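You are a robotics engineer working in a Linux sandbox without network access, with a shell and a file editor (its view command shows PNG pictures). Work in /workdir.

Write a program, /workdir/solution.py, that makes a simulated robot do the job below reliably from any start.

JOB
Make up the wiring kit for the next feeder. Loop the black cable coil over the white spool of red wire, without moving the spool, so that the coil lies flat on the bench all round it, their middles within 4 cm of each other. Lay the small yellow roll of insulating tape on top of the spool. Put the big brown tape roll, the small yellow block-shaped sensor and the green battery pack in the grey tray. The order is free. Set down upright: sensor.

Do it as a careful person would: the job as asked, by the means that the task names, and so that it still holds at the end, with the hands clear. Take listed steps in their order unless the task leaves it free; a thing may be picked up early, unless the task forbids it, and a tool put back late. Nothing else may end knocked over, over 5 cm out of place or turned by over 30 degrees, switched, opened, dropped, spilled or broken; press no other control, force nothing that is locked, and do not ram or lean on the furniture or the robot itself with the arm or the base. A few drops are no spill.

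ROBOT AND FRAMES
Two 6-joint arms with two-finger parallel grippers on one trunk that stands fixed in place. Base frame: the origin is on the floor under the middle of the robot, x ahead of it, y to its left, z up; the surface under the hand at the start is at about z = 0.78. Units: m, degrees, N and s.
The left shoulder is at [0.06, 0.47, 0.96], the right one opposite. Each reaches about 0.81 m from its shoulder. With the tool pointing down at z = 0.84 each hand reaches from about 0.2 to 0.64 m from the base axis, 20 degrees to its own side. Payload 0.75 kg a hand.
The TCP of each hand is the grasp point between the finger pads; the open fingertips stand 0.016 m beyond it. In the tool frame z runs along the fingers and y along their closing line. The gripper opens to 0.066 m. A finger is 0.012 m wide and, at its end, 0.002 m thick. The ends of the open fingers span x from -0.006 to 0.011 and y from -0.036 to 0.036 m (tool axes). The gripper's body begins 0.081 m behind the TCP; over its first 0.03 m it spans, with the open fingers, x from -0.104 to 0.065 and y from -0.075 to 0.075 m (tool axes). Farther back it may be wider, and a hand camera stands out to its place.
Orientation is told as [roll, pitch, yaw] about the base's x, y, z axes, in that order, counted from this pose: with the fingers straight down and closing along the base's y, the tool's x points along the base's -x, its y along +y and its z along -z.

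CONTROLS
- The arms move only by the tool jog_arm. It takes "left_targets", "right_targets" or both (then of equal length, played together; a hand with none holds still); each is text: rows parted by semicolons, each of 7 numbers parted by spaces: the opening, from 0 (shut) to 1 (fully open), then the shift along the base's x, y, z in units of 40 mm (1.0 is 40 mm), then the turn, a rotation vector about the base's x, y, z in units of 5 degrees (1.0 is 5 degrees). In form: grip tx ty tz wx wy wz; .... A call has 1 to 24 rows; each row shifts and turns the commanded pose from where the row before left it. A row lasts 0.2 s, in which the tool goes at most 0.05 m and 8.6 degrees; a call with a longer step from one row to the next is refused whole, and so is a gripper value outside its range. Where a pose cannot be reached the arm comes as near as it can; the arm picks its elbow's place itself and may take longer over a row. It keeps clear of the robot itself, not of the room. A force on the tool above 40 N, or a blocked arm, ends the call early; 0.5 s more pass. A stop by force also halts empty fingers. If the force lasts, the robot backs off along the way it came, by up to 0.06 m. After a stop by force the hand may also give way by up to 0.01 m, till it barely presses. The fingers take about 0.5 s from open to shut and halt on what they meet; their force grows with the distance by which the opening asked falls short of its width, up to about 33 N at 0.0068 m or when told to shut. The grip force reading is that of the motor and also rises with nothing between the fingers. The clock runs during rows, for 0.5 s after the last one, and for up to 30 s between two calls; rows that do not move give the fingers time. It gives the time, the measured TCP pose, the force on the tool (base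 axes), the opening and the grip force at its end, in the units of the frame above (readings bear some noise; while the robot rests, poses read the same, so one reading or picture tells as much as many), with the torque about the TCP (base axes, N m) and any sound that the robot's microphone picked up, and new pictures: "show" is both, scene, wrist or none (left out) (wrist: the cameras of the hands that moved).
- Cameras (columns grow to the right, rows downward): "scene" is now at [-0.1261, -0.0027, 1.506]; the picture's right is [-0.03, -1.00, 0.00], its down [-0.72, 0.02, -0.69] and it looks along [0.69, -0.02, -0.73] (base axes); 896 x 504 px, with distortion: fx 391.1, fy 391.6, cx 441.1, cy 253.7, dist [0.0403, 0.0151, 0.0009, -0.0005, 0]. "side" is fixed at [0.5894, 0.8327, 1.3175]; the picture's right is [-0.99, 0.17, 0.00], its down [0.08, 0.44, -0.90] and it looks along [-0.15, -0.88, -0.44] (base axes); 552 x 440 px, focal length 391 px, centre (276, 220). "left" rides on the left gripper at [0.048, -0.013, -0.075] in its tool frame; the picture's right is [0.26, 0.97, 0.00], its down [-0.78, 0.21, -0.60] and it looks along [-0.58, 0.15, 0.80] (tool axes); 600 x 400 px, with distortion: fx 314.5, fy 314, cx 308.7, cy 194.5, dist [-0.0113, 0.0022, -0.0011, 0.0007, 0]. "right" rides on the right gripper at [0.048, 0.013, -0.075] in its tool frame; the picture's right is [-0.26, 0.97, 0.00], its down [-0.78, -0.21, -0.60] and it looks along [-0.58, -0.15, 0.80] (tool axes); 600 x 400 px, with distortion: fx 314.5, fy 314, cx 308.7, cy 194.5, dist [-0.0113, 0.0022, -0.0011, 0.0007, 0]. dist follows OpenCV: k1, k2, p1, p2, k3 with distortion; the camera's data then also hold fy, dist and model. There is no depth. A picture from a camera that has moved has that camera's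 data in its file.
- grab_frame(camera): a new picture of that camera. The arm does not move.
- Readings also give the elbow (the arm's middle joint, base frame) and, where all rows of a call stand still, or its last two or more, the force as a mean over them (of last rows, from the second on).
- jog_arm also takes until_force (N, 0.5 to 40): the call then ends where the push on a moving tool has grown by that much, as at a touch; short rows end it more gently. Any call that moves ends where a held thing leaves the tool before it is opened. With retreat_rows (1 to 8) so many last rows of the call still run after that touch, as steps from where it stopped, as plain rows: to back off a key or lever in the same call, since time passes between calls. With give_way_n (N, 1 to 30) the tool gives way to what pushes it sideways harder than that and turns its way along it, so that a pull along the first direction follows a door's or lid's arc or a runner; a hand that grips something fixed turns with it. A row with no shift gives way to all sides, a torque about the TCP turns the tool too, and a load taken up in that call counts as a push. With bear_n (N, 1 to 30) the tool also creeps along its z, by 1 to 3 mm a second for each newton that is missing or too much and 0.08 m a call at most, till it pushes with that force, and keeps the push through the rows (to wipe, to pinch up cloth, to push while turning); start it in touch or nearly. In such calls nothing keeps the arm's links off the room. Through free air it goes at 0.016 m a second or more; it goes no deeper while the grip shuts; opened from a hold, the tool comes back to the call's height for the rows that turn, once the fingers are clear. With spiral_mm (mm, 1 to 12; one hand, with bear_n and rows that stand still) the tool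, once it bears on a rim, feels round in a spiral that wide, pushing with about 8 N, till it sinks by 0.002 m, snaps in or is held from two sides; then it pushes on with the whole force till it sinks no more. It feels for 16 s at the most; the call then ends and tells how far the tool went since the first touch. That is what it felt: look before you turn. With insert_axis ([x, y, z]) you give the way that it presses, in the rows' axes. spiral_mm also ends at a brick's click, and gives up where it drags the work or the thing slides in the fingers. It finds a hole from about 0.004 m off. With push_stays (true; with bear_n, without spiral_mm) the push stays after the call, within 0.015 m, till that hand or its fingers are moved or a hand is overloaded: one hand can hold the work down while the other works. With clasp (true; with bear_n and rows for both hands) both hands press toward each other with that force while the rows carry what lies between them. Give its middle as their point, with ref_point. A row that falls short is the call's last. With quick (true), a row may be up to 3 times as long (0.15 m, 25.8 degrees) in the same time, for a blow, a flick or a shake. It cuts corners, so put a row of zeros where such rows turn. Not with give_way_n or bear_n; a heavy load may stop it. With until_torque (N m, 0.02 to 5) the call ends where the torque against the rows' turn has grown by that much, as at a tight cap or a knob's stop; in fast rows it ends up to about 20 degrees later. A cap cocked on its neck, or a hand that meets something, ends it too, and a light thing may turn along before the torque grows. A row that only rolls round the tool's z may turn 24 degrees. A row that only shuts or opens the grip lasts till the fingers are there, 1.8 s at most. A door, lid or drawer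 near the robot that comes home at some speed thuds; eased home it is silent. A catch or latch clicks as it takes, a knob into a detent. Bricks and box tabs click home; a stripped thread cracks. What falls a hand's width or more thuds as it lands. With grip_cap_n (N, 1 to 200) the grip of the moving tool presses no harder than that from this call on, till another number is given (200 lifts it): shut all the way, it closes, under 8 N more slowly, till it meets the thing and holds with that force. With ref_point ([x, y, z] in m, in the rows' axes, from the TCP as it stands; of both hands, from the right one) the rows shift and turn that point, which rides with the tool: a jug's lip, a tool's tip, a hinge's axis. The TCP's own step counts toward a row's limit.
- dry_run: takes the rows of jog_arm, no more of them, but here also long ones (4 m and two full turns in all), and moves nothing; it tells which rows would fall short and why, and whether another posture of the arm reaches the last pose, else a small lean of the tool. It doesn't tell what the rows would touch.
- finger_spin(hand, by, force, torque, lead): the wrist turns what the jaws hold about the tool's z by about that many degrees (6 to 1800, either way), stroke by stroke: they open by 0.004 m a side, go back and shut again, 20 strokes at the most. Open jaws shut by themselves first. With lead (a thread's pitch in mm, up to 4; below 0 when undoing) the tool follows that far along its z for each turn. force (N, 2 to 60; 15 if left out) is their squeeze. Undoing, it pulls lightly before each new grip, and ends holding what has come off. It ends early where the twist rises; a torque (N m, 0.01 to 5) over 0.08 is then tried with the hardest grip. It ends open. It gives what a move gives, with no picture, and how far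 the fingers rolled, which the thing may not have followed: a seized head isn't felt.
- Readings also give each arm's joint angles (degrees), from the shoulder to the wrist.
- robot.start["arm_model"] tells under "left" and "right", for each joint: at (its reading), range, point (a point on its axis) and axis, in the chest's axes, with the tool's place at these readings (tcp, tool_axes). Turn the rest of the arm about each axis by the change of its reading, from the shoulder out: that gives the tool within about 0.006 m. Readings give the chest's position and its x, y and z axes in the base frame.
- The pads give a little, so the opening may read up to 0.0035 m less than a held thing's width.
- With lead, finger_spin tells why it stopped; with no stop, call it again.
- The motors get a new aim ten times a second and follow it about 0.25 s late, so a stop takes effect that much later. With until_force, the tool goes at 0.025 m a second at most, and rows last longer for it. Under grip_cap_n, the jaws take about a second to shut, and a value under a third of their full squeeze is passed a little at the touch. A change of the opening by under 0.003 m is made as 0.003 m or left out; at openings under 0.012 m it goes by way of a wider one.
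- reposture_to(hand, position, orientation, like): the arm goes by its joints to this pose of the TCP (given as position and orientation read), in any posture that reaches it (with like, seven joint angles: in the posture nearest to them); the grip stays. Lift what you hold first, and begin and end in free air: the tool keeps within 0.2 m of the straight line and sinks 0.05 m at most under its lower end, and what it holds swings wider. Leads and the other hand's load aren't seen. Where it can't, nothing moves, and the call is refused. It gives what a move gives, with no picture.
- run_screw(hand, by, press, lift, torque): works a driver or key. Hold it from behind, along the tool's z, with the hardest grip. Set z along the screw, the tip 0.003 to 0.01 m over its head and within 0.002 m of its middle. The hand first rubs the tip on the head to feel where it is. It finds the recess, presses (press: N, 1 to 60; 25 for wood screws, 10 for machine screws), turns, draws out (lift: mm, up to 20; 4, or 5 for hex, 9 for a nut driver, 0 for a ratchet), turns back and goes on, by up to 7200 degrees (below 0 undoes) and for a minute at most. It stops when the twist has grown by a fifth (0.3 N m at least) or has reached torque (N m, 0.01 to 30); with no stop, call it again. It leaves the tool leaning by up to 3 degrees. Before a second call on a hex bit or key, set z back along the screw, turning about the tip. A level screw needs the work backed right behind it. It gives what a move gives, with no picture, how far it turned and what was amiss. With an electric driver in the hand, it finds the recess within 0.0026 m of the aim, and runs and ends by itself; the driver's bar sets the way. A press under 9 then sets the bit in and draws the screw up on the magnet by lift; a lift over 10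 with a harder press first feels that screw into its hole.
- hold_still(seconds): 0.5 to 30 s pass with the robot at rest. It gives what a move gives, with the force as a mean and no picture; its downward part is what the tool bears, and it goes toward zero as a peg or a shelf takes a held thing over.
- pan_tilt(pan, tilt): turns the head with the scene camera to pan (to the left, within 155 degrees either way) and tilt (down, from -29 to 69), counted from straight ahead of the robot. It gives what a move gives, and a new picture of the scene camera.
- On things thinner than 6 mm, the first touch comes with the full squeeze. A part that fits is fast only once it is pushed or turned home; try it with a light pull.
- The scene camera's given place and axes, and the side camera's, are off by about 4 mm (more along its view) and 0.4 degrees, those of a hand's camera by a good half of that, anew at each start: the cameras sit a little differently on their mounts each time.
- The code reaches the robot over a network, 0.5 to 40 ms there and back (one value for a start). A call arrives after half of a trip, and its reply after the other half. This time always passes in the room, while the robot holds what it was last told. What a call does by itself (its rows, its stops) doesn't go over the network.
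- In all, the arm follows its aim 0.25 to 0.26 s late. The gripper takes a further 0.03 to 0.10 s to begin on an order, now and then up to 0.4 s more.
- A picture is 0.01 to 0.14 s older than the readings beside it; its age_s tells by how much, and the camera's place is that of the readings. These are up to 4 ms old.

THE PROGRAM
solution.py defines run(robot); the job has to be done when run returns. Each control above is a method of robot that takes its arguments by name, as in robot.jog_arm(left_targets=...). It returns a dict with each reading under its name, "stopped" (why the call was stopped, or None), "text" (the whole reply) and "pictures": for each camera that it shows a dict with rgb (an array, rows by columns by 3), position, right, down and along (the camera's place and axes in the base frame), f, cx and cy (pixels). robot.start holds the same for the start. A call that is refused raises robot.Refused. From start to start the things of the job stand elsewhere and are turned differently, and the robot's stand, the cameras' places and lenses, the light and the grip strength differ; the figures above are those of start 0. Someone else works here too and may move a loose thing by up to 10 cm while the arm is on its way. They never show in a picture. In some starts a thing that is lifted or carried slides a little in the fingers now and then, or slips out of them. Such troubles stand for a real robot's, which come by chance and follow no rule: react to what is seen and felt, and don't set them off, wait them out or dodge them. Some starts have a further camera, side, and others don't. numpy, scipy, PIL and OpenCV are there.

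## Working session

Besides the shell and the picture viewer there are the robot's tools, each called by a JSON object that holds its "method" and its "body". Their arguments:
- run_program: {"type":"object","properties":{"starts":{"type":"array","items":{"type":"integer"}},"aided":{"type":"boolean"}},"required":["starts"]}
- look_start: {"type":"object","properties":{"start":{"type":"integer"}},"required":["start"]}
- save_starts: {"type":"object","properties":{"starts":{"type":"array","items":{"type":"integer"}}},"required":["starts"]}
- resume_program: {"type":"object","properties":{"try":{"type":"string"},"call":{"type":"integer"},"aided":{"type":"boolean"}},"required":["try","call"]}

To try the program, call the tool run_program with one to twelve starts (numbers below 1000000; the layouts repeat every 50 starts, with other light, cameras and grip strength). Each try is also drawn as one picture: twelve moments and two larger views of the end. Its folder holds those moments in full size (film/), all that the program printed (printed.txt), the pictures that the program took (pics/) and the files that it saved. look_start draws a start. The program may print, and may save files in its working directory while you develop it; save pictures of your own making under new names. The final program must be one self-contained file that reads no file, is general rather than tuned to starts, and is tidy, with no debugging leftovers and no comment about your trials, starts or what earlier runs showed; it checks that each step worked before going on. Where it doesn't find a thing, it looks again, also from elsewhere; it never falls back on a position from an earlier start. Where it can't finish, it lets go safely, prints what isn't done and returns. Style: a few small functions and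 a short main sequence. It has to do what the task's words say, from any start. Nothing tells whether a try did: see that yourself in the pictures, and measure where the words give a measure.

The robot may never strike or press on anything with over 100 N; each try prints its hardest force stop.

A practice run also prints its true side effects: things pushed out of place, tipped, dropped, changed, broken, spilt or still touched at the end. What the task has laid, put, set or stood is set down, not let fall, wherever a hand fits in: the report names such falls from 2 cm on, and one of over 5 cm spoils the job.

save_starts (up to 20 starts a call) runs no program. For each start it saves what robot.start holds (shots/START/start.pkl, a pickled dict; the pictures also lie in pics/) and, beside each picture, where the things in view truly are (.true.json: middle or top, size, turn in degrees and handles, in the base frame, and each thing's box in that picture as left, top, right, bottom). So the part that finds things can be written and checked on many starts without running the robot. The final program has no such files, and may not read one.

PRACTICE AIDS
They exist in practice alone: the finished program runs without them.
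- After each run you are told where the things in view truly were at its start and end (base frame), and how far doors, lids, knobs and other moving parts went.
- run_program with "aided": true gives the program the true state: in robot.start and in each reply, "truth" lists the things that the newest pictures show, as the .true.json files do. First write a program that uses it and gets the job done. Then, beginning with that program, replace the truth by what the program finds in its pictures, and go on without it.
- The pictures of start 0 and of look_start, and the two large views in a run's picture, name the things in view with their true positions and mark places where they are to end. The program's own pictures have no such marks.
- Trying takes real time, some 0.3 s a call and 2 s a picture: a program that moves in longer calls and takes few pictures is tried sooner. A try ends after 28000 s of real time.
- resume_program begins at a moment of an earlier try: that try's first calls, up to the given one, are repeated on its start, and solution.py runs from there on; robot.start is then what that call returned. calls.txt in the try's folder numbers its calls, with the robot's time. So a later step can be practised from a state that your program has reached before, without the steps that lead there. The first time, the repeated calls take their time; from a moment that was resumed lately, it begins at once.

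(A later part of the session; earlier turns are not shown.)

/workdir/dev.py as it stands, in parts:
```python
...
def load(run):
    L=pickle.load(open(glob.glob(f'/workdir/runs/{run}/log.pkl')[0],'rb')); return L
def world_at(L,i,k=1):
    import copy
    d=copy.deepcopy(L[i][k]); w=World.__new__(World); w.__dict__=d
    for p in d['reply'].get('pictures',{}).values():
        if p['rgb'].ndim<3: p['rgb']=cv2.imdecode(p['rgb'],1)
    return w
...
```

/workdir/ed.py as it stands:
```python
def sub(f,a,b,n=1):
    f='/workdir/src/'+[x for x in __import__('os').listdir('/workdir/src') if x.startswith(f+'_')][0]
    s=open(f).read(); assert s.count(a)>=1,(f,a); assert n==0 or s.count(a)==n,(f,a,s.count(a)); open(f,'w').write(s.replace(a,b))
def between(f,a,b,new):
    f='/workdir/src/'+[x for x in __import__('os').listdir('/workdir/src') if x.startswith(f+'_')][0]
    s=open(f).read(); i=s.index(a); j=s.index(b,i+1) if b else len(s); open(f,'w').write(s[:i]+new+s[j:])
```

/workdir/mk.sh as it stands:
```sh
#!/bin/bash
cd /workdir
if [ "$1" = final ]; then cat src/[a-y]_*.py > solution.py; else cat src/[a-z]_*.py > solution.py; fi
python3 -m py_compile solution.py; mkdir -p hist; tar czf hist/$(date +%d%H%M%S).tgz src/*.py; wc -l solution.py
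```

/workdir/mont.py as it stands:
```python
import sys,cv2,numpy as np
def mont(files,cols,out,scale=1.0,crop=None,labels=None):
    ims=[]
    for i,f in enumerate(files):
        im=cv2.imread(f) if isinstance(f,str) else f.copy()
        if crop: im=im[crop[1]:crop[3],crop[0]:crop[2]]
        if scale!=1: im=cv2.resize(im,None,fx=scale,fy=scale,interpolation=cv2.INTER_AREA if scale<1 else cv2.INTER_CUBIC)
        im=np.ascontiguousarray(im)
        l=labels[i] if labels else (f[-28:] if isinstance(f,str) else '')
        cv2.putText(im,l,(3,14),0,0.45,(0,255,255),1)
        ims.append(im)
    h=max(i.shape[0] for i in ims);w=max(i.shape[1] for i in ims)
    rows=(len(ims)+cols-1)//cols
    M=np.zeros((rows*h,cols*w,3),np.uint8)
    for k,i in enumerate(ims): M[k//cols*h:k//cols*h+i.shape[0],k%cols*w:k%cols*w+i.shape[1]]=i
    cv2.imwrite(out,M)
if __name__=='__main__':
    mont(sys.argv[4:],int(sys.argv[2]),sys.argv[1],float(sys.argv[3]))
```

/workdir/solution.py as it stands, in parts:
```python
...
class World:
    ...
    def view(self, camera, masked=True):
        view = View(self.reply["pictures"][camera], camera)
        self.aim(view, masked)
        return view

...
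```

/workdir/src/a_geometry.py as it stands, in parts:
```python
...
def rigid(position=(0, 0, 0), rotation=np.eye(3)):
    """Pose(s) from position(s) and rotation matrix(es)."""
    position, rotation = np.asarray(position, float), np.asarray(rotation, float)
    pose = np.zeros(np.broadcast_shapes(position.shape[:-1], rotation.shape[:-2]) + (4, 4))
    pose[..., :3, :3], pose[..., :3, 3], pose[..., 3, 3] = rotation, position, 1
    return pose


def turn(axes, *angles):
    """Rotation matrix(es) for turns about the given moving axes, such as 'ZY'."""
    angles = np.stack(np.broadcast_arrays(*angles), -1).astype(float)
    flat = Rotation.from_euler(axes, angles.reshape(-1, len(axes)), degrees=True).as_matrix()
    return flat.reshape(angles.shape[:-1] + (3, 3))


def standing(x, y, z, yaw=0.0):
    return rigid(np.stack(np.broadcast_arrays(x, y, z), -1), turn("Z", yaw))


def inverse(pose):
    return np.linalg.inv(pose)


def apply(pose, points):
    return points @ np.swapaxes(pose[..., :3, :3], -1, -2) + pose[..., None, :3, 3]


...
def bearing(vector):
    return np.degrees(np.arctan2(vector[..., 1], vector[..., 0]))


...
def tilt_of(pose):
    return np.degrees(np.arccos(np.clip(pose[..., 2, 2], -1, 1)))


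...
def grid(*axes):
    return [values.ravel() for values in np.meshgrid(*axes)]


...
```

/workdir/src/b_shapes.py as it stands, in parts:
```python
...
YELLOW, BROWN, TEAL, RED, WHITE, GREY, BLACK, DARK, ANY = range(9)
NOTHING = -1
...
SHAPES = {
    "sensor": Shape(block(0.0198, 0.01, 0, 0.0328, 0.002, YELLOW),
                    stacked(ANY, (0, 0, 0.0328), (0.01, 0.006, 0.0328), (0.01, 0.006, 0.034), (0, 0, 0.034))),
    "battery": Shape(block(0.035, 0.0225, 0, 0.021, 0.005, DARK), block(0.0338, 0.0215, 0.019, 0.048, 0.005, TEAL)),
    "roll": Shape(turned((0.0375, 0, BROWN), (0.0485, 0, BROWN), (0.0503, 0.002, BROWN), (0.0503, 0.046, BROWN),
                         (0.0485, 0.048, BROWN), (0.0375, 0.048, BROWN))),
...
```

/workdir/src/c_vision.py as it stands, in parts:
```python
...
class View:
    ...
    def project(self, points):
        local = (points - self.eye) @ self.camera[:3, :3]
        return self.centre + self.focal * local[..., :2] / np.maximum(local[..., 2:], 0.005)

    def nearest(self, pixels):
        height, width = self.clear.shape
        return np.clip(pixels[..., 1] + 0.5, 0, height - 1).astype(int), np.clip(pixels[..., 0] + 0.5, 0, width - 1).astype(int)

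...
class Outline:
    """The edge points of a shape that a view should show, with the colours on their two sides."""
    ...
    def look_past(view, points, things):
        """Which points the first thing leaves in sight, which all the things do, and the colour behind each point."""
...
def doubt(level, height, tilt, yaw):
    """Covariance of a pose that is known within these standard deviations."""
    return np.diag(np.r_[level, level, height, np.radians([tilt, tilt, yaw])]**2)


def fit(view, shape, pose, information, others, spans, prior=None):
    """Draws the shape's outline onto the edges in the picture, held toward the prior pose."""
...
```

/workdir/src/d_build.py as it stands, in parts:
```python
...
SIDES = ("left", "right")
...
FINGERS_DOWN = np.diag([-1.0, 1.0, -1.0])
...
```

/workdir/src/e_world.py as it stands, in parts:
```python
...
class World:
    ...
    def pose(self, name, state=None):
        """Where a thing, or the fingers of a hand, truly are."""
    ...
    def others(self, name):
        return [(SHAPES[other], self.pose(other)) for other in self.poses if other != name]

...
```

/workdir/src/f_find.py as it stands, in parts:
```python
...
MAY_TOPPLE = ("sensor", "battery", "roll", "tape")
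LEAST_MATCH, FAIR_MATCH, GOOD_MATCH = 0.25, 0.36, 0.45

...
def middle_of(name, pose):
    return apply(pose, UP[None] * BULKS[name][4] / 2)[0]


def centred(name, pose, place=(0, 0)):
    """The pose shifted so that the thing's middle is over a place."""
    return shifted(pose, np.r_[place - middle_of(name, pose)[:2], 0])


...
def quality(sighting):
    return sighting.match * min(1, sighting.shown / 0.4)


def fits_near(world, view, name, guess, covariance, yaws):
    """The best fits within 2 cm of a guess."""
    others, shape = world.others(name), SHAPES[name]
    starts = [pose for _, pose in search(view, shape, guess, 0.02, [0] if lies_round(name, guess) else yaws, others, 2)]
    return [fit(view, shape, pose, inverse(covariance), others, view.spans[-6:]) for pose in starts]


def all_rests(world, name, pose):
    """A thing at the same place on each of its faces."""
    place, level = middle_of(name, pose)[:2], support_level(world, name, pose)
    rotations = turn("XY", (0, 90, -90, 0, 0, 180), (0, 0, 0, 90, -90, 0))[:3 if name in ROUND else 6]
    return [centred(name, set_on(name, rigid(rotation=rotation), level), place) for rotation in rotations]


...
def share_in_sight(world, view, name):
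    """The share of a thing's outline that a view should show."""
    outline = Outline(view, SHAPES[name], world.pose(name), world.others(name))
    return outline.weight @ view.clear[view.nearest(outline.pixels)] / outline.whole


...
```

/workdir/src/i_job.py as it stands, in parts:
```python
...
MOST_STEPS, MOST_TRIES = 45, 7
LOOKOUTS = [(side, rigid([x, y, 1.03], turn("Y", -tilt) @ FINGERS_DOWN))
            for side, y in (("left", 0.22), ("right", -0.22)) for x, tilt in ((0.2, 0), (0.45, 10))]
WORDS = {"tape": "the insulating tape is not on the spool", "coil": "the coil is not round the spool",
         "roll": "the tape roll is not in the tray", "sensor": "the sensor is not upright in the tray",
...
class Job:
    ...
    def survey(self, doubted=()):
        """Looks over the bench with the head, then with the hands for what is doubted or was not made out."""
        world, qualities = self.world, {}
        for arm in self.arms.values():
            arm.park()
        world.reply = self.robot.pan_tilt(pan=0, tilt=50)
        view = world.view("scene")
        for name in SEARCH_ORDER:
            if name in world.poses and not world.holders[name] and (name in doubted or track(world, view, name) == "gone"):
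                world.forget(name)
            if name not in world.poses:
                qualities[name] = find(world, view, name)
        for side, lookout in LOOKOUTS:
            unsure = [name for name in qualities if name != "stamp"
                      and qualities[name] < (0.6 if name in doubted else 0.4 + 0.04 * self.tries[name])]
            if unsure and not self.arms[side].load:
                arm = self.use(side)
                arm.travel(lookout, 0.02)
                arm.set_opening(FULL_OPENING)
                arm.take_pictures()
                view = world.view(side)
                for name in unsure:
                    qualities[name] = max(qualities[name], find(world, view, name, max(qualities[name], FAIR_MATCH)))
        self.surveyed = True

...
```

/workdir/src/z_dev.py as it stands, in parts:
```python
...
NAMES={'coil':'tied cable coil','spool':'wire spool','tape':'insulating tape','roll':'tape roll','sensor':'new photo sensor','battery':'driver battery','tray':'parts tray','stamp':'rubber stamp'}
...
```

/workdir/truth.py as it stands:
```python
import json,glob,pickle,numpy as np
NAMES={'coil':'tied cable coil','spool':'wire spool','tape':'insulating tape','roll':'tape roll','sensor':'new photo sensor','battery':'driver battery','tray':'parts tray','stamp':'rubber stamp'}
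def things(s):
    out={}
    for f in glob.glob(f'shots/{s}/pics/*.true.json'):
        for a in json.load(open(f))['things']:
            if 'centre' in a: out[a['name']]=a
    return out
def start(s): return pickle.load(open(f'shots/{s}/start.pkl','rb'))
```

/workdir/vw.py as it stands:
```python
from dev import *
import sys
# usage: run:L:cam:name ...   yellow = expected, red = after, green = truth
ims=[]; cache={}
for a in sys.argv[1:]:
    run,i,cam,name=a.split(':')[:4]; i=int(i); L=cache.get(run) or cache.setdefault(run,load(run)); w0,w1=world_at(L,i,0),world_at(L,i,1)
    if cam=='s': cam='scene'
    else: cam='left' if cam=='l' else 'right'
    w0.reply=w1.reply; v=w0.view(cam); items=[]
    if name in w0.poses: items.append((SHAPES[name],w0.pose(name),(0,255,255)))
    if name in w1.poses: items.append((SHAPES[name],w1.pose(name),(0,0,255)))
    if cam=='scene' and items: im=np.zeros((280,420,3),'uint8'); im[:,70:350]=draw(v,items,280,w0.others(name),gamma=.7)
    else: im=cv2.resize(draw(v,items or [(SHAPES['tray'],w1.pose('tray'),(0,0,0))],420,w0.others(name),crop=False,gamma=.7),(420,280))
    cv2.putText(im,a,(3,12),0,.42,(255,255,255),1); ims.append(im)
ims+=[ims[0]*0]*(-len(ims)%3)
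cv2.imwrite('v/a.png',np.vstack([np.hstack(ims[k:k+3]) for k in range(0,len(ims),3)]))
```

```bash
cd /workdir; export OMP_NUM_THREADS=1; cat x4.py; echo ----; cat x2.py; cat > e1.py <<'E'
from ed import *
sub('i','''LOOKOUTS = [(side, rigid([x, y, 1.03], turn("Y", -tilt) @ FINGERS_DOWN))
            for side, y in (("left", 0.22), ("right", -0.22)) for x, tilt in ((0.2, 0), (0.45, 10))]
''','''LOOKOUTS = [(side, rigid([x, sign * y, 1.03], turn("Y", tilt) @ FINGERS_DOWN)) for side, sign in zip(SIDES, (1, -1))
            for x, y, tilt in ((0.35, 0.45, 10), (0.3, 0.25, 20), (0.35, 0.15, 10), (0.2, 0.05, 0))]
''')
between('i','''        for side, lookout in LOOKOUTS:''','''            if unsure and not''','''        unsure = [name for name in qualities if name != "stamp" and (name in doubted or qualities[name] < 0.4 + 0.04 * self.tries[name])]
        for side, lookout in LOOKOUTS:
            unsure = [name for name in unsure if qualities[name] < SURE_MATCH]
''')
sub('f','LEAST_MATCH, FAIR_MATCH, GOOD_MATCH = 0.25, 0.36, 0.45','LEAST_MATCH, FAIR_MATCH, GOOD_MATCH, SURE_MATCH = 0.25, 0.36, 0.45, 0.6')
E
python3 e1.py; sed -n '/def survey/,/self.surveyed = True/p' src/i_job.py
```

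```text
def _run(robot):
    rng=np.random.default_rng(0); now=read_pose(robot.start,'left'); out=[]
    while len(out)<260:
        T=rigid([rng.uniform(.17,.36),rng.uniform(-.02,.5),rng.uniform(.79,.93)],turn('ZYZ',rng.uniform(-100,60),-rng.uniform(0,55),rng.uniform(-180,180))@FINGERS_DOWN)
        if joint_margin(joints_for('left',T))<2 or (T[:3,3]-HAND*T[:3,2])[0]>.26: continue
        q=np.linspace(joints_for('left',now),joints_for('left',T),9); P=tool_at('left',q)
        rows=';'.join(' '.join(f'{v:.4f}' for v in (1,*s[:3]/.04,*np.degrees(s[3:])/5)) for s in [step_between(a,b) for a,b in zip(P,P[1:])])
        out.append((T,robot.r.dry_run(left_targets=rows)['text']))
    pickle.dump(out,open('dry.pkl','wb'))
----
_carry=carry; DROPPED=set()
def carry(arm,*a,**k):
    name=arm.load
    if name not in DROPPED and name in ('sensor','battery','tape','roll','coil'):
        DROPPED.add(name); rng=np.random.default_rng(int(abs(arm.tool[0,3])*1e6))
        goal=plan_setting_down(arm,False); hover=arm.raised(shifted(goal@inverse(arm.world.pose(name))@arm.tool,UP*.065))
        k=rng.choice([0,.3,.6,1]) if name in KIT else rng.choice([0,.3]); st=step_between(arm.tool,hover)*k; st[3:]+=rng.normal(size=3)*[.25,.25,0]*(name in BOXES)
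        arm.travel(stepped(arm.tool,st),.01); say('DROP',name,k,'c',CALLS[0])
        try: arm.set_opening(arm.world.width(arm.side)+.02)
        except Setback: pass
        arm.set_opening(0); raise Setback('dropped on purpose')
    return _carry(arm,*a,**k)
    def survey(self, doubted=()):
        """Looks over the bench with the head, then with the hands for what is doubted or was not made out."""
        world, qualities = self.world, {}
        for arm in self.arms.values():
            arm.park()
        world.reply = self.robot.pan_tilt(pan=0, tilt=50)
        view = world.view("scene")
        for name in SEARCH_ORDER:
            if name in world.poses and not world.holders[name] and (name in doubted or track(world, view, name) == "gone"):
                world.forget(name)
            if name not in world.poses:
                qualities[name] = find(world, view, name)
        unsure = [name for name in qualities if name != "stamp" and (name in doubted or qualities[name] < 0.4 + 0.04 * self.tries[name])]
        for side, lookout in LOOKOUTS:
            unsure = [name for name in unsure if qualities[name] < SURE_MATCH]
            if unsure and not self.arms[side].load:
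                arm = self.use(side)
                arm.travel(lookout, 0.02)
                arm.set_opening(FULL_OPENING)
                arm.take_pictures()
                view = world.view(side)
                for name in unsure:
                    qualities[name] = max(qualities[name], find(world, view, name, max(qualities[name], FAIR_MATCH)))
        self.surveyed = True
```

```bash
cd /workdir; cat > x5.py <<'E'
_find=find
def find(world,view,name,*a):
    return 0 if view.name=='scene' and name in ('sensor','battery','tape','roll') else _find(world,view,name,*a)
E
./mk.sh; cat x5.py >> solution.py
```

```text
1748 solution.py
```

{"method": "run_program", "body": {"starts": [65,73,74,75], "aided": true}}

```text
start 65: the program ran to its end; ended at 888 s after 378 calls; force stops 0; side effects: new sensor tipped; picture: runs/029_start65/film.png
truly, at the start (base frame, m): tied cable coil middle [0.503, -0.284, 0.805], turned -175.0 degrees; assembly bench near end top [0.65, -0.15, 0.78], turned 180.0 degrees; insulating tape middle [0.336, -0.064, 0.789], turned 133.0 degrees; wire spool middle [0.472, -0.091, 0.812], turned 180.0 degrees; tape roll middle [0.378, 0.201, 0.804], turned -47.0 degrees; parts tray top [0.609, 0.208, 0.784], turned -23.0 degrees; new photo sensor middle [0.296, 0.422, 0.797], turned 10.0 degrees; driver battery middle [0.43, 0.334, 0.804], turned 170.0 degrees; parts tray middle [0.609, 0.208, 0.795], turned -23.0 degrees; rubber stamp middle [0.45, 0.5, 0.819], turned 180.0 degrees
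truly, at the end (base frame, m): tied cable coil middle [0.465, -0.083, 0.815], turned 152.0 degrees; assembly bench near end top [0.65, -0.15, 0.78], turned 180.0 degrees; insulating tape middle [0.337, -0.063, 0.792], turned 132.0 degrees; wire spool middle [0.472, -0.091, 0.812], turned 180.0 degrees; tape roll middle [0.648, 0.193, 0.807], turned -32.0 degrees; parts tray top [0.609, 0.208, 0.784], turned -23.0 degrees; new photo sensor middle [0.577, 0.265, 0.8], turned -39.0 degrees; driver battery middle [0.554, 0.208, 0.807], turned 157.0 degrees; test feeder plug middle [0.45, -0.55, 0.828], turned 180.0 degrees; rubber stamp middle [0.45, 0.5, 0.819], turned 180.0 degrees; ink pad middle [0.41, 0.67, 0.788], turned 180.0 degrees; test feeder outfeed shaft middle [0.504, -0.777, 0.896], turned to 0.0 degrees (shut 0.0, open 360.0); test feeder outfeed shaft middle [0.539, -0.777, 0.913], turned to 0.0 degrees (shut 0.0, open 360.0); test feeder outfeed shaft middle [0.575, -0.777, 0.931], turned to 0.0 degrees (shut 0.0, open 360.0); test feeder gate knob middle [0.6, -0.808, 1.138], turned to 90.0 degrees (shut 0.0, open 180.0); test feeder outfeed shaft middle [0.611, -0.777, 0.949], turned to 0.0 degrees (shut 0.0, open 360.0)
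truly, parts that move: test feeder outfeed shaft turns from 0 (shut) to 360 (open) degrees: 0 at the start, 0 to 0 on the way, 0 at the end; test feeder gate knob turns from 0 (shut) to 180 (open) degrees: 90 at the start, 90 to 90 on the way, 90 at the end; test feeder outfeed shaft turns from 0 (shut) to 360 (open) degrees: 0 at the start, 0 to 0 on the way, 0 at the end; test feeder gate slides from 0 (shut) to 8 (open) mm: 3.7 at the start, 3.7 to 3.7 on the way, 3.7 at the end; test feeder outfeed shaft turns from 0 (shut) to 360 (open) degrees: 0 at the start, 0 to 0 on the way, 0 at the end; test feeder outfeed shaft turns from 0 (shut) to 360 (open) degrees: 0 at the start, 0 to 0 on the way, 0 at the end; test feeder outfeed shaft turns from 0 (shut) to 360 (open) degrees: 0 at the start, 0 to 0 on the way, 0 at the end

start 73: the program ran to its end; ended at 1281 s after 564 calls; force stops 0; side effects: new sensor tipped; picture: runs/029_start73/film.png
truly, at the start (base frame, m): tied cable coil middle [0.401, -0.266, 0.805], turned -1.0 degrees; assembly bench near end top [0.6, -0.15, 0.78], turned 180.0 degrees; insulating tape middle [0.251, -0.065, 0.789], turned 114.0 degrees; wire spool middle [0.367, -0.082, 0.812], turned 180.0 degrees; tape roll middle [0.273, 0.117, 0.804], turned 59.0 degrees; parts tray top [0.582, 0.208, 0.784], turned -88.0 degrees; new photo sensor middle [0.285, 0.272, 0.797], turned -44.0 degrees; driver battery middle [0.38, 0.401, 0.804], turned -14.0 degrees; rubber stamp middle [0.4, 0.5, 0.819], turned 180.0 degrees; parts tray middle [0.582, 0.208, 0.795], turned -88.0 degrees; pliers middle [0.649, 0.407, 0.788], turned 180.0 degrees; test record pad middle [0.62, 0.55, 0.783], turned 180.0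 degrees
truly, at the end (base frame, m): tied cable coil middle [0.369, -0.083, 0.805], turned -47.0 degrees; assembly bench near end top [0.6, -0.15, 0.78], turned 180.0 degrees; insulating tape middle [0.368, -0.08, 0.853], turned 97.0 degrees; wire spool middle [0.367, -0.082, 0.812], turned 180.0 degrees; tape roll middle [0.579, 0.168, 0.807], turned 94.0 degrees; parts tray top [0.582, 0.207, 0.784], turned -88.0 degrees; new photo sensor middle [0.402, 0.249, 0.79], turned -32.0 degrees; driver battery middle [0.553, 0.26, 0.807], turned -88.0 degrees; test feeder plug middle [0.4, -0.55, 0.828], turned 180.0 degrees; rubber stamp middle [0.4, 0.5, 0.819], turned 180.0 degrees; ink pad middle [0.36, 0.67, 0.788], turned 180.0 degrees; test feeder outfeed shaft middle [0.454, -0.777, 0.896], turned to 0.0 degrees (shut 0.0, open 360.0); test feeder outfeed shaft middle [0.489, -0.777, 0.913], turned to 0.0 degrees (shut 0.0, open 360.0); test feeder outfeed shaft middle [0.525, -0.777, 0.931], turned to 0.0 degrees (shut 0.0, open 360.0); test feeder outfeed shaft middle [0.561, -0.777, 0.949], turned to 0.0 degrees (shut 0.0, open 360.0); test feeder gate knob middle [0.55, -0.808, 1.138], turned to 90.0 degrees (shut 0.0, open 180.0)
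truly, parts that move: test feeder outfeed shaft turns from 0 (shut) to 360 (open) degrees: 0 at the start, 0 to 0 on the way, 0 at the end; test feeder outfeed shaft turns from 0 (shut) to 360 (open) degrees: 0 at the start, 0 to 0 on the way, 0 at the end; test feeder gate slides from 0 (shut) to 8 (open) mm: 3.7 at the start, 3.7 to 3.7 on the way, 3.7 at the end; test feeder outfeed shaft turns from 0 (shut) to 360 (open) degrees: 0 at the start, 0 to 0 on the way, 0 at the end; test feeder outfeed shaft turns from 0 (shut) to 360 (open) degrees: 0 at the start, 0 to 0 on the way, 0 at the end; test feeder outfeed shaft turns from 0 (shut) to 360 (open) degrees: 0 at the start, 0 to 0 on the way, 0 at the end; test feeder outfeed shaft turns from 0 (shut) to 360 (open) degrees: 0 at the start, 0 to 0 on the way, 0 at the end; test feeder gate knob turns from 0 (shut) to 180 (open) degrees: 90 at the start, 90 to 90 on the way, 90 at the end

start 74: the program ran to its end; ended at 1028 s after 415 calls; force stops 0; side effects: new sensor tipped; picture: runs/029_start74/film.png
truly, at the start (base frame, m): tied cable coil middle [0.552, -0.282, 0.805], turned -101.0 degrees; assembly bench near end top [0.65, -0.15, 0.78], turned 180.0 degrees; insulating tape middle [0.345, 0.008, 0.789], turned -86.0 degrees; wire spool middle [0.451, -0.04, 0.812], turned 180.0 degrees; tape roll middle [0.36, 0.181, 0.804], turned -43.0 degrees; parts tray top [0.563, 0.2, 0.784], turned 0.0 degrees; new photo sensor middle [0.416, 0.328, 0.797], turned 55.0 degrees; driver battery middle [0.307, 0.378, 0.804], turned -104.0 degrees; rubber stamp middle [0.45, 0.5, 0.819], turned 180.0 degrees; parts tray middle [0.563, 0.2, 0.795], turned 0.0 degrees; pliers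 middle [0.699, 0.407, 0.788], turned 180.0 degrees; test record pad middle [0.67, 0.55, 0.783], turned 180.0 degrees; ink pad middle [0.41, 0.67, 0.788], turned 180.0 degrees
truly, at the end (base frame, m): tied cable coil middle [0.454, -0.046, 0.805], turned -15.0 degrees; assembly bench near end top [0.65, -0.15, 0.78], turned 180.0 degrees; insulating tape middle [0.451, -0.04, 0.853], turned -97.0 degrees; wire spool middle [0.451, -0.04, 0.812], turned 180.0 degrees; tape roll middle [0.599, 0.204, 0.807], turned -34.0 degrees; parts tray top [0.563, 0.2, 0.784], turned 0.0 degrees; new photo sensor middle [0.4, 0.249, 0.79], turned 149.0 degrees; driver battery middle [0.512, 0.168, 0.807], turned 179.0 degrees; test feeder plug middle [0.45, -0.55, 0.828], turned 180.0 degrees; rubber stamp middle [0.45, 0.5, 0.819], turned 180.0 degrees; ink pad middle [0.41, 0.67, 0.788], turned 180.0 degrees; test feeder outfeed shaft middle [0.504, -0.777, 0.896], turned to 0.0 degrees (shut 0.0, open 360.0); test feeder outfeed shaft middle [0.539, -0.777, 0.913], turned to 0.0 degrees (shut 0.0, open 360.0); test feeder outfeed shaft middle [0.575, -0.777, 0.931], turned to 0.0 degrees (shut 0.0, open 360.0); test feeder outfeed shaft middle [0.611, -0.777, 0.949], turned to 0.0 degrees (shut 0.0, open 360.0); test feeder gate knob middle [0.6, -0.808, 1.138], turned to 90.0 degrees (shut 0.0, open 180.0)
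truly, parts that move: test feeder outfeed shaft turns from 0 (shut) to 360 (open) degrees: 0 at the start, 0 to 0 on the way, 0 at the end; test feeder outfeed shaft turns from 0 (shut) to 360 (open) degrees: 0 at the start, 0 to 0 on the way, 0 at the end; test feeder outfeed shaft turns from 0 (shut) to 360 (open) degrees: 0 at the start, 0 to 0 on the way, 0 at the end; test feeder gate knob turns from 0 (shut) to 180 (open) degrees: 90 at the start, 90 to 90 on the way, 90 at the end; test feeder outfeed shaft turns from 0 (shut) to 360 (open) degrees: 0 at the start, 0 to 0 on the way, 0 at the end; test feeder gate slides from 0 (shut) to 8 (open) mm: 3.7 at the start, 3.7 to 3.7 on the way, 3.7 at the end; test feeder outfeed shaft turns from 0 (shut) to 360 (open) degrees: 0 at the start, 0 to 0 on the way, 0 at the end; test feeder outfeed shaft turns from 0 (shut) to 360 (open) degrees: 0 at the start, 0 to 0 on the way, 0 at the end

start 75: the program ran to its end; ended at 909 s after 354 calls; force stops 0; side effects: none; picture: runs/029_start75/film.png
truly, at the start (base frame, m): tied cable coil middle [0.4, -0.27, 0.805], turned 180.0 degrees; assembly bench near end top [0.6, -0.1, 0.78], turned 180.0 degrees; insulating tape middle [0.294, -0.102, 0.789], turned 93.0 degrees; wire spool middle [0.495, 0.042, 0.812], turned 180.0 degrees; tape roll middle [0.36, 0.293, 0.804], turned 79.0 degrees; parts tray top [0.552, 0.223, 0.784], turned 3.0 degrees; new photo sensor middle [0.215, 0.234, 0.797], turned 52.0 degrees; driver battery middle [0.276, 0.41, 0.804], turned -54.0 degrees; rubber stamp middle [0.4, 0.55, 0.819], turned 180.0 degrees; parts tray middle [0.552, 0.223, 0.795], turned 3.0 degrees
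truly, at the end (base frame, m): tied cable coil middle [0.488, 0.044, 0.805], turned 166.0 degrees; assembly bench near end top [0.6, -0.1, 0.78], turned 180.0 degrees; insulating tape middle [0.495, 0.041, 0.853], turned 119.0 degrees; wire spool middle [0.495, 0.042, 0.812], turned 180.0 degrees; tape roll middle [0.588, 0.242, 0.807], turned 88.0 degrees; parts tray top [0.549, 0.248, 0.784], turned -2.0 degrees; new photo sensor middle [0.496, 0.203, 0.8], turned -1.0 degrees; driver battery middle [0.494, 0.271, 0.807], turned -91.0 degrees; test feeder plug middle [0.4, -0.5, 0.828], turned 180.0 degrees; rubber stamp middle [0.4, 0.55, 0.819], turned 180.0 degrees; test feeder outfeed shaft middle [0.454, -0.727, 0.896], turned to 0.0 degrees (shut 0.0, open 360.0); test feeder outfeed shaft middle [0.489, -0.727, 0.913], turned to 0.0 degrees (shut 0.0, open 360.0); test feeder outfeed shaft middle [0.525, -0.727, 0.931], turned to 0.0 degrees (shut 0.0, open 360.0); test feeder gate knob middle [0.55, -0.758, 1.138], turned to 90.0 degrees (shut 0.0, open 180.0); ink pad middle [0.36, 0.72, 0.788], turned 180.0 degrees; test feeder outfeed shaft middle [0.561, -0.727, 0.949], turned to 0.0 degrees (shut 0.0, open 360.0)
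truly, parts that move: test feeder outfeed shaft turns from 0 (shut) to 360 (open) degrees: 0 at the start, 0 to 0 on the way, 0 at the end; test feeder outfeed shaft turns from 0 (shut) to 360 (open) degrees: 0 at the start, 0 to 0 on the way, 0 at the end; test feeder outfeed shaft turns from 0 (shut) to 360 (open) degrees: 0 at the start, 0 to 0 on the way, 0 at the end; test feeder outfeed shaft turns from 0 (shut) to 360 (open) degrees: 0 at the start, 0 to 0 on the way, 0 at the end; test feeder outfeed shaft turns from 0 (shut) to 360 (open) degrees: 0 at the start, 0 to 0 on the way, 0 at the end; test feeder gate knob turns from 0 (shut) to 180 (open) degrees: 90 at the start, 90 to 90 on the way, 90 at the end; test feeder gate slides from 0 (shut) to 8 (open) mm: 3.7 at the start, 3.7 to 3.7 on the way, 3.7 at the end; test feeder outfeed shaft turns from 0 (shut) to 360 (open) degrees: 0 at the start, 0 to 0 on the way, 0 at the end
```

```bash
cd /workdir; python3 sm.py 027 | sed -E 's/ down\[[^]]*\]//g; s/ w0\.[0-9]*//g; s/\| None none \| None none <The kit is made up.>/OK/; s/ calls.*//' | fold -w 250; grep -h "^  L0 " runs/027*/out.txt | sed 's/.*stam/stam/'
```

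```text
grep: runs/027*/out.txt: No such file or directory
```

```bash
cd /workdir; tail -4 solution.py; python3 sm.py 029 | sed -E 's/ down\[[^]]*\]//g; s/ w0\.[0-9]*//g; s/\| None none \| None none <The kit is made up.>/OK/; s/ calls.*//' | cut -c1-2600 | fold -w 250; grep -h "^  L0 " runs/029*/out.txt | sed 's/.*stam/stam/'
```

```text
    pickle.dump(TRACE,open('trace.pkl','wb')); pickle.dump(LOG,open('log.pkl','wb'))
_find=find
def find(world,view,name,*a):
    return 0 if view.name=='scene' and name in ('sensor','battery','tape','roll') else _find(world,view,name,*a)
== 029_start65 | coil r2.8 t-8 L4:coil@s*:moved0.85/0.5e(-2,-3,-1 tilt 22/23) L5:coil@s*:moved0.80/0.6e(0,-3,-2 tilt 14/14) L5:tape@s:moved0.40/1.0e(-57,467,22 tilt 90/0) sag26 !! 47 None ["right hand out of reach, approached as far as the arm can: r
ow 1 (row 1: the arm can't take that po | tape l6.2 t48 L10:tape@l:gone0.08/1.0e(-59,467,19 tilt 90/5) <the tape (gone)> L11:tape@l:found0.16/0.1 L11:tape@l:found0.10/0.7 L11:tape@l:found0.42/0.4e(-8,23,19 tilt 90/5) L11:tape@l:found0.26/0.3e(-8,23,1
9 tilt 90/5) L11:tape@r:found0.23/0.4e(-8,23,19 tilt 90/5) L11:tape@r:found0.20/0.7e(-8,23,19 tilt 90/5) L11:tape@r:found0.38/0.5e(-8,23,19 tilt 90/5) L11:tape@r:found0.39/1.0e(-16,3,19 tilt 90/5) | roll l1.7 t28 L13:roll@l:moved0.65/0.7e(-1,-2,0) <t
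he roll (moved)> | roll l1.7 t28 {c121 miss -1.9 -0.1 -6.2} | NUDGE l0.4 t20 | sensor l6.3 t0 L25:sens@l:moved0.82/1.0e(-1,-1,0,0d tilt 180/0) <the sensor (moved)> | sensor l9.1 t0 | sensor l5.8 t-38 L36:batt@l:moved0.47/0.3e(-5,-7,0,11d) L42:batt@l:
moved0.77/0.3e(0,-3,0,-0d) | sensor l3.4 t44 L46:sens@l*:moved0.65/0.7e(-1,-4,-2,-0d tilt 89/90) L47:sens@l*:moved0.67/0.7e(-1,-4,2,-0d tilt 15/163) | sensor l1.1 t15 | battery l0.6 t7 | None none L68:tape@l:found0.05/0.4 L68:tape@l:found0.10/0.7 L68
:tape@l:found0.11/0.8 L68:tape@l:found0.22/0.4 L68:tape@r:found0.18/0.8 L68:tape@r:found0.28/0.6 L68:tape@r:found0.39/0.5e(-27,-6,19 tilt 90/5) L68:tape@r:found0.40/1.0e(-27,-6,19 tilt 90/5) | tape r8.8 t48 L69:tape@r:gone0.30/0.8e(-27,-6,19 tilt 90/
5) <the tape (gone)> L70:tape@l:found0.04/0.6 L70:tape@l:found0.10/0.8 L70:tape@l:found0.39/0.4e(-8,16,19 tilt 90/5) L70:tape@l:found0.25/0.4e(-8,16,19 tilt 90/5) L70:tape@r:found0.07/0.8e(-8,16,19 tilt 90/5) L70:tape@r:found0.29/0.6e(-8,16,19 tilt 9
0/5) L70:tape@r:found0.41/0.5e(-25,-9,19 tilt 90/5) L70:tape@r:found0.39/1.0e(-25,-9,19 tilt 90/5) | None none <Not done: the insulating tape is not on the spool> <cpu 302
== 029_start73 L0:roll@l:found0.03/1.0 L0:tape@l:found0.04/1.0 L0:sens@l:found0.02/1.0 L0:tape@l:found0.21/0.4e(39,323,22 tilt 90/0) | tape r1.5 t-0 | coil r2.5 t-8 sag15 | roll l0.9 t10 L17:sens@l:moved0.72/1.0e(-6,-1,-1,1d tilt 180/0) | sensor l8.5
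 t0 | sensor l5.7 t-38 | sensor l3.4 t51 L50:sens@l:moved0.72/1.0e(-1,1,0,0d tilt 90/90) | sensor l3.5 t-36 L52:sens@s:moved0.66/0.9e(-1,1,0,6d tilt 90/90) <the sensor (moved)> | sensor l3.3 t51 L61:sens@l:moved0.73/1.0e(-1,4,0,-0d tilt 90/90) | sens
or l5.2 t51 L70:sens@l:moved0.73/1.0e(-1,3,0,0d tilt 90/90) | sensor l5.2 t51 L79:sens@l:moved0.73/1.0e(-1,2,0,1d tilt 90/90) | battery l1.9 t1 | battery l3.8 t8 | battery l4.9 t8 | battery l4.0 t8 | battery l3.2 t8 | battery l4.0 t8 | battery l3.7 t
8 | None none L136:sens@l:found0.75/0.8e(-2,0,0,1d tilt 90/90) | None none <Not done: the sensor is not upright in the tray> <cpu 477
== 029_start74 L0:roll@l:found0.39/0.3 L0:sens@l:found0.35/0.4e(-5,-9,-1,-1d tilt 180/0) L0:sens@l:found0.09/1.0e(-8,-6,-1,-1d tilt 180/0) L0:sens@l:found0.31/0.5e(-8,-6,-1,-1d tilt 180/0) L0:sens@r:found0.15/0.2e(-8,-6,-1,-1d tilt 180/0) L0:sens@r:f
ound0.38/0.3e(-8,-6,-1,-1d tilt 180/0) L0:sens@r:found0.23/1.0e(-8,-6,-1,-1d tilt 180/0) L0:sens@r:found0.18/1.0e(-8,-6,-1,-1d tilt 180/0) | tape r2.1 t-10 | coil r2.7 t-0 L12:coil@s*:moved0.55/0.4e(-3,4,-1 tilt 15/13) sag19 | roll l1.0 t10 | sensor 
l8.6 t0 | sensor l5.8 t-38 L41:batt@l:moved0.41/0.4e(6,-17,0,0d tilt 180/0) L42:batt@s:moved0.46/0.7e(9,-11,0,-88d) | sensor l3.3 t44 L44:batt@s:moved0.57/1.0e(0,3,0,-0d) L47:sens@l*:moved0.60/0.7e(1,4,-2,-1d tilt 89/90) L50:sens@l*:moved0.63/0.7e(1,
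1,4,0d tilt 4/169) <the sensor (moved)> L51:sens@l*:moved0.72/0.7e(1,2,4,1d tilt 4/169) L53:sens@l*:moved0.65/0.7e(1,2,4,1d tilt 4/170) <the sensor (moved)> L54:sens@l*:moved0.74/0.7e(2,2,4,0d tilt 5/170) L56:sens@l*:moved0.68/0.7e(2,1,4,1d tilt 4/17
1) <the sensor (moved)> L57:sens@l*:moved0.80/0.7e(2,1,5,1d tilt 5/171) L59:sens@l*:moved0.76/0.7e(1,0,4,0d tilt 5/170) <the sensor (moved)> L62:sens@l*:moved0.51/0.8e(6,4,1,2d tilt 16/173) <the sensor (moved)> L67:sens@l:moved0.72/1.0e(1,3,0,1d tilt
 90/90) | sensor l3.3 t51 L76:sens@l:moved0.72/1.0e(1,4,0,0d tilt 90/90) | sensor l3.3 t51 L85:sens@l:moved0.67/1.0e(0,1,0,-0d tilt 90/90) | battery l2.3 t0 | None none L94:sens@l:found0.66/0.9e(1,0,0,-1d tilt 90/90) | None none <Not done: the sensor
 is not upright in the tray> <cpu 410
== 029_start75 L0:tape@l:found0.05/0.5 L0:sens@l:found0.03/0.5 L0:batt@r:found0.22/0.9e(-10,-3,0,1d) L0:batt@r:found0.31/0.6e(-10,-3,0,1d) L0:batt@r:found0.37/0.5e(-10,-3,0,1d) L0:batt@r:found0.26/0.3e(-10,-3,0,1d) | tray l0.2 t-0 | coil r3.2 t8 L6:c
oil@s:moved0.73/0.9e(-2,0,-1) <the coil (moved)> | coil r3.1 t-8 L10:coil@s*:moved0.79/0.5e(0,-1,-3 tilt 18/17) sag25 | roll l0.8 t-0 | sensor l8.5 t-22 L27:tape@s:moved0.78/0.2e(-21,374,22 tilt 90/0) L27:sens@l*:moved0.62/0.6e(-7,-5,-3,-64d tilt 90/
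0) L28:tape@s:gone0.00/1.0e(-21,374,22 tilt 90/0) L29:tape@s:gone0.00/1.0e(-21,374,22 tilt 90/0) L30:tape@s:gone0.00/0.8e(-21,374,22 tilt 90/0) L31:tape@s:gone0.00/1.0e(-21,374,22 tilt 90/0) L31:tape@l:gone0.00/0.8e(-21,374,22 tilt 90/0) | tape l5.9 
t48 L32:tape@s:gone0.00/1.0e(-21,374,22 tilt 90/0) L32:tape@l:gone0.19/0.7e(-21,374,22 tilt 90/0) <the tape (gone)> L33:tape@l:found0.04/1.0 L33:tape@l:found0.11/0.4 L33:tape@l:found0.12/0.6 L33:tape@l:found0.83/0.8e(-6,-1,1) | tape l2.4 t20 | sensor
 l3.3 t-29 L50:sens@l:moved0.67/1.0e(-2,-3,1,11d tilt 90/90) | sensor l3.9 t51 | sensor l0.3 t-8 L61:coil@l:moved0.54/0.2e(10,-1,-1) L65:coil@l:moved0.61/0.3e(-5,-2,-2) | battery l0.4 t7 OK <cpu 380
stam@s:found0.85/1.0e(7,7,-5,2d) roll@l:found0.85/0.5e(-16,-5,0) tape@l:found0.83/0.5e(-51,483,22 tilt 90/0) batt@l:found0.55/0.4e(-5,-10,0,-3d) sens@l:found0.86/0.6e(3,-2,3,89d tilt 90/0) roll@l:found0.79/0.7e(-4,-12,0) batt@l:found0.68/1.0e(4,-14,0,-3d)
stam@s:found0.78/1.0e(-2,8,-5,2d) roll@l:found0.03/1.0 tape@l:found0.04/1.0 batt@l:found0.59/1.0e(11,3,0,3d) sens@l:found0.02/1.0 roll@l:found0.84/0.6e(10,-5,0) tape@l:found0.44/1.0e(39,323,22 tilt 90/0) sens@l:found0.91/0.4e(-5,-2,3,62d tilt 90/0) tape@l:found0.21/0.4e(39,323,22 tilt 90/0) tape@l:found0.85/0.9e(1,-3,1)
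stam@s:found0.79/1.0e(3,5,-5,1d) roll@l:found0.39/0.3 tape@l:found0.90/0.2e(76,286,22 tilt 90/0) batt@l:found0.63/0.4e(-12,1,0,89d) sens@l:found0.98/0.2e(-4,-19,-1,-1d tilt 180/0) roll@l:found0.81/0.5e(-7,-8,0) tape@l:found0.94/0.2e(73,299,22 tilt 90/0) batt@l:found0.61/0.8e(-3,-7,0,-1d) sens@l:found0.35/0.4e(-5,-9,-1,-1d tilt 180/0) tape@l:found0.87/0.6e(-10,-2,1) sens@l:found0.09/1.0e(-8,-6,-1,-1d tilt 180/0) sens@l:found0.31/0.5e(-8,-6,-1,-1d tilt 180/0) sens@r:found0.15/0.2e(-8,-6,-1,-1d tilt 180/0) sens@r:found0.38/0.3e(-8,-6,-1,-1d tilt 180/0) sens@r:found0.23/1.0e(-8,-6,-1,-1d tilt 180/0) sens@r:found0.18/1.0e(-8,-6,-1,-1d tilt 180/0)
stam@s:found0.80/1.0e(1,8,-5,1d) roll@l:found0.86/0.7e(5,-4,0) tape@l:found0.05/0.5 batt@l:found0.61/0.3e(0,-7,0,2d) sens@l:found0.03/0.5 tape@l:found0.64/0.5e(-85,321,22 tilt 90/0) batt@l:found0.55/0.9e(-10,-3,0,1d) sens@l:found0.73/0.5e(-1,-4,3,-77d tilt 90/0) batt@l:found0.53/0.6e(-10,-3,0,1d) batt@l:found0.48/0.5e(-10,-3,0,1d) batt@r:found0.22/0.9e(-10,-3,0,1d) batt@r:found0.31/0.6e(-10,-3,0,1d) batt@r:found0.37/0.5e(-10,-3,0,1d) batt@r:found0.26/0.3e(-10,-3,0,1d)
```

```bash
cd /workdir; export OMP_NUM_THREADS=1; python3 vw.py 029_start65:25:l:sensor 029_start65:51:l:sensor 029_start65:58:l:sensor 029_start73:17:l:sensor 029_start73:50:l:sensor 029_start73:52:l:sensor 029_start74:67:l:sensor 029_start74:77:l:sensor 029_start75:50:l:sensor
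```

```text
(no output)
```

View /workdir/v/a.png

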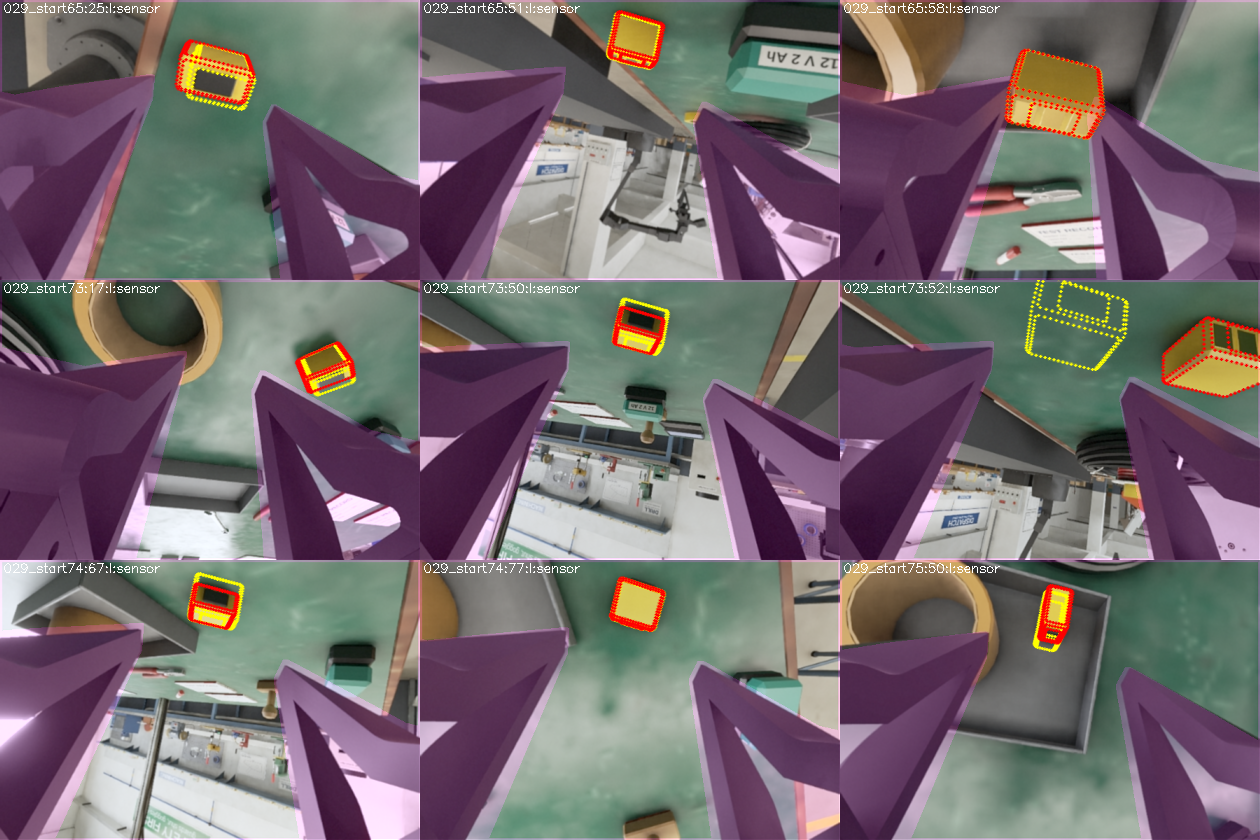

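```bash
cd /workdir; export OMP_NUM_THREADS=1; cat > w5.py <<'E'
from dev import *
import sys,os
from multiprocessing import Pool
def paint(view, shape, pose, others):
    corners = view.project(apply(pose, shape.corners))
    pixels = np.column_stack(grid(*np.linspace(corners.min(0), corners.max(0), 24).T))
    points = apply(view.camera, np.c_[(pixels - view.centre) / view.focal, np.ones(len(pixels))])
    own, seen = (Outline.look_past(view, points, [(shape, pose), *more])[2] for more in ((), others))
    places = view.nearest(pixels)
    weight = view.clear[places] * (own == seen) * (own != NOTHING)
    fits=np.where(own == ANY, 1 - view.colours[YELLOW][places], view.colours[(own, *places)])
    return weight @ fits / (weight.sum() + 1e-9)
def one(run):
    L=load(run); out=[]
    for i in range(0,len(L),2 if run.startswith('029') else 3):
        w=world_at(L,i,1)
        if not hasattr(w,'casts'): w.casts={}
        a=[t for t in w.reply.get('truth',[]) if t['name']==NAMES['sensor'] and 'centre' in t]
        if not a or w.holders.get('sensor') or 'sensor' not in w.poses: continue
        a=a[0]
        if np.linalg.norm(middle_of('sensor',w.pose('sensor'))[:2]-a['centre'][:2])>.012: continue
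        for cam in w.reply['pictures']:
            if cam=='scene' and i%4 or cam=='side': continue
            v=w.view(cam); p=w.pose('sensor')
            if share_in_sight(w,v,'sensor')<.4 or (cam!='scene' and np.linalg.norm(v.eye-p[:3,3])>.45): continue
            res=[]
            for r in all_rests(w,'sensor',p):
                ss=fits_near(w,v,'sensor',r,doubt(.02,.004,.6,20),np.arange(0,180,15))
                ss+=[fit(v,SHAPES['sensor'],centred('sensor',standing(0,0,0,180)@s.pose,middle_of('sensor',s.pose)[:2]),inverse(doubt(.02,.004,.6,20)),w.others('sensor'),(3,2)) for s in ss]
                res+=[(quality(s),paint(v,SHAPES['sensor'],s.pose,w.others('sensor')),tilt_of(s.pose),bearing(s.pose[:3,2]),s.shown,abs(s.pose[2,0])) for s in ss]
            out.append((run,i,cam,a['tilt'],a['yaw'],np.linalg.norm(v.eye-p[:3,3]),np.array(res)))
    return out
runs=[os.path.basename(d) for a in sys.argv[1:] for d in sorted(glob.glob(f'runs/{a}*'))]
with Pool(2) as P: R=sum(P.map(one,runs,1),[])
pickle.dump(R,open('w5.pkl','wb')); print(len(R))
E
time python3 w5.py 029 026_start6 
cat > w6.py <<'E'
import pickle,numpy as np,collections
R=pickle.load(open('w5.pkl','rb'))
for k in (0,1,2,3):
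  for head in (True,False):
    c=collections.Counter(); M=[]
    for run,i,cam,tilt,yaw,d,res in R:
        if (cam=='scene')!=head: continue
        sc=res[:,0]*res[:,1]**k; cls=np.round(res[:,2]/90)*90; t=round(tilt/90)*90
        c[t,int(cls[sc.argmax()])]+=1
        if t==0: M.append(sc[cls==0].max()-sc[cls!=0].max())
    print(k,'head' if head else 'hand',dict(c),np.percentile(M,[0,5,50]).round(2))
for head in (True,False): print('paint of truth',np.percentile([r[-1][np.argmax(r[-1][:,0]*(r[-1][:,2]<20)),1] for r in R if r[3]<5 and (r[2]=='scene')==head],[0,5,50]).round(2))
for run,i,cam,tilt,yaw,d,res in R:
    if 60<tilt<120: print(run[-2:],i,cam[0],yaw,[(round(res[j,2]),round(res[j,3])) for j in (res[:,0].argmax(),(res[:,0]*res[:,1]**2).argmax())],end='; ')
E
python3 w6.py
```

```text
174
0 head {(0, 90): 17, (0, 180): 29, (0, 0): 20, (180, 180): 3, (90, 90): 24} [-0.38 -0.15 -0.  ]
0 hand {(0, 0): 25, (0, 180): 26, (90, 90): 23, (180, 180): 6, (0, 90): 1} [-0.23 -0.06 -0.  ]
1 head {(0, 90): 21, (0, 180): 39, (180, 180): 3, (90, 90): 24, (0, 0): 6} [-0.36 -0.13 -0.06]
1 hand {(0, 0): 46, (90, 90): 23, (180, 180): 5, (180, 0): 1, (0, 180): 5, (0, 90): 1} [-0.09 -0.02  0.06]
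2 head {(0, 90): 20, (0, 180): 40, (0, 0): 6, (180, 180): 3, (90, 90): 24} [-0.35 -0.19 -0.09]
2 hand {(0, 0): 51, (90, 90): 23, (180, 180): 5, (180, 0): 1, (0, 180): 1} [-0.12  0.01  0.11]
3 head {(0, 90): 20, (0, 180): 40, (0, 0): 6, (180, 180): 3, (90, 90): 24} [-0.33 -0.24 -0.12]
3 hand {(0, 0): 51, (90, 90): 23, (180, 180): 5, (180, 0): 1, (0, 180): 1} [-0.14  0.02  0.15]
paint of truth [0.38 0.73 0.84]
paint of truth [0.78 0.8  0.94]
65 42 l -29.0 [(90, 60), (90, 60)]; 65 44 l -29.0 [(90, 61), (90, 61)]; 73 42 l -15.0 [(90, 75), (90, 75)]; 73 44 s -15.0 [(90, -101), (90, 79)]; 73 44 l -15.0 [(90, 75), (90, 75)]; 73 50 l -32.0 [(90, 58), (90, -122)]; 73 52 s -29.0 [(90, -119), (90, 60)]; 73 52 l -29.0 [(90, -118), (90, -118)]; 73 54 l -29.0 [(90, -119), (90, -119)]; 73 62 l -32.0 [(90, 58), (90, 58)]; 73 64 s -32.0 [(90, -122), (90, 57)]; 73 64 l -32.0 [(90, 58), (90, 58)]; 73 70 l -32.0 [(90, 58), (90, -122)]; 73 72 s -32.0 [(90, -122), (90, 58)]; 73 72 l -32.0 [(90, -122), (90, -122)]; 73 80 s -32.0 [(90, -120), (90, 59)]; 73 80 l -32.0 [(90, -122), (90, -122)]; 73 84 s -32.0 [(90, -121), (90, 59)]; 73 88 s -32.0 [(90, -124), (90, 58)]; 73 92 s -32.0 [(90, -122), (90, 59)]; 73 96 s -32.0 [(90, -122), (90, 58)]; 73 100 s -32.0 [(90, -122), (90, 58)]; 73 104 s -32.0 [(90, 58), (90, 58)]; 73 108 s -32.0 [(90, -121), (90, 59)]; 73 112 s -32.0 [(90, -123), (90, 58)]; 73 116 s -32.0 [(90, 58), (90, 58)]; 73 120 s -32.0 [(90, 58), (90, 58)]; 73 124 s -32.0 [(90, 58), (90, 58)]; 73 128 s -32.0 [(90, -123), (90, 58)]; 73 132 s -32.0 [(90, 59), (90, 59)]; 73 136 s -32.0 [(90, -121), (90, 60)]; 73 136 l -32.0 [(90, -121), (90, -121)]; 74 44 s 135.0 [(90, -136), (90, -135)]; 74 44 l 135.0 [(90, -136), (90, -136)]; 74 46 l 135.0 [(90, -136), (90, -136)]; 74 68 s 134.0 [(90, -134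), (90, -134)]; 74 68 l 134.0 [(90, -136), (90, -136)]; 74 70 l 134.0 [(90, -136), (90, -136)]; 74 76 l 149.0 [(90, 59), (90, -121)]; 74 78 l 149.0 [(90, -121), (90, -121)]; 74 86 l 149.0 [(90, 148), (90, -121)]; 74 88 s 149.0 [(90, -122), (90, 58)]; 74 92 s 149.0 [(90, -122), (90, 58)]; 74 94 l 149.0 [(90, -121), (90, -121)]; 75 50 l 174.0 [(90, 90), (90, 90)]; 75 52 s 174.0 [(90, 79), (90, 79)]; 75 52 l 174.0 [(90, 90), (90, 90)]; 
real	3m12.563s
user	6m4.835s
sys	0m3.255s
```

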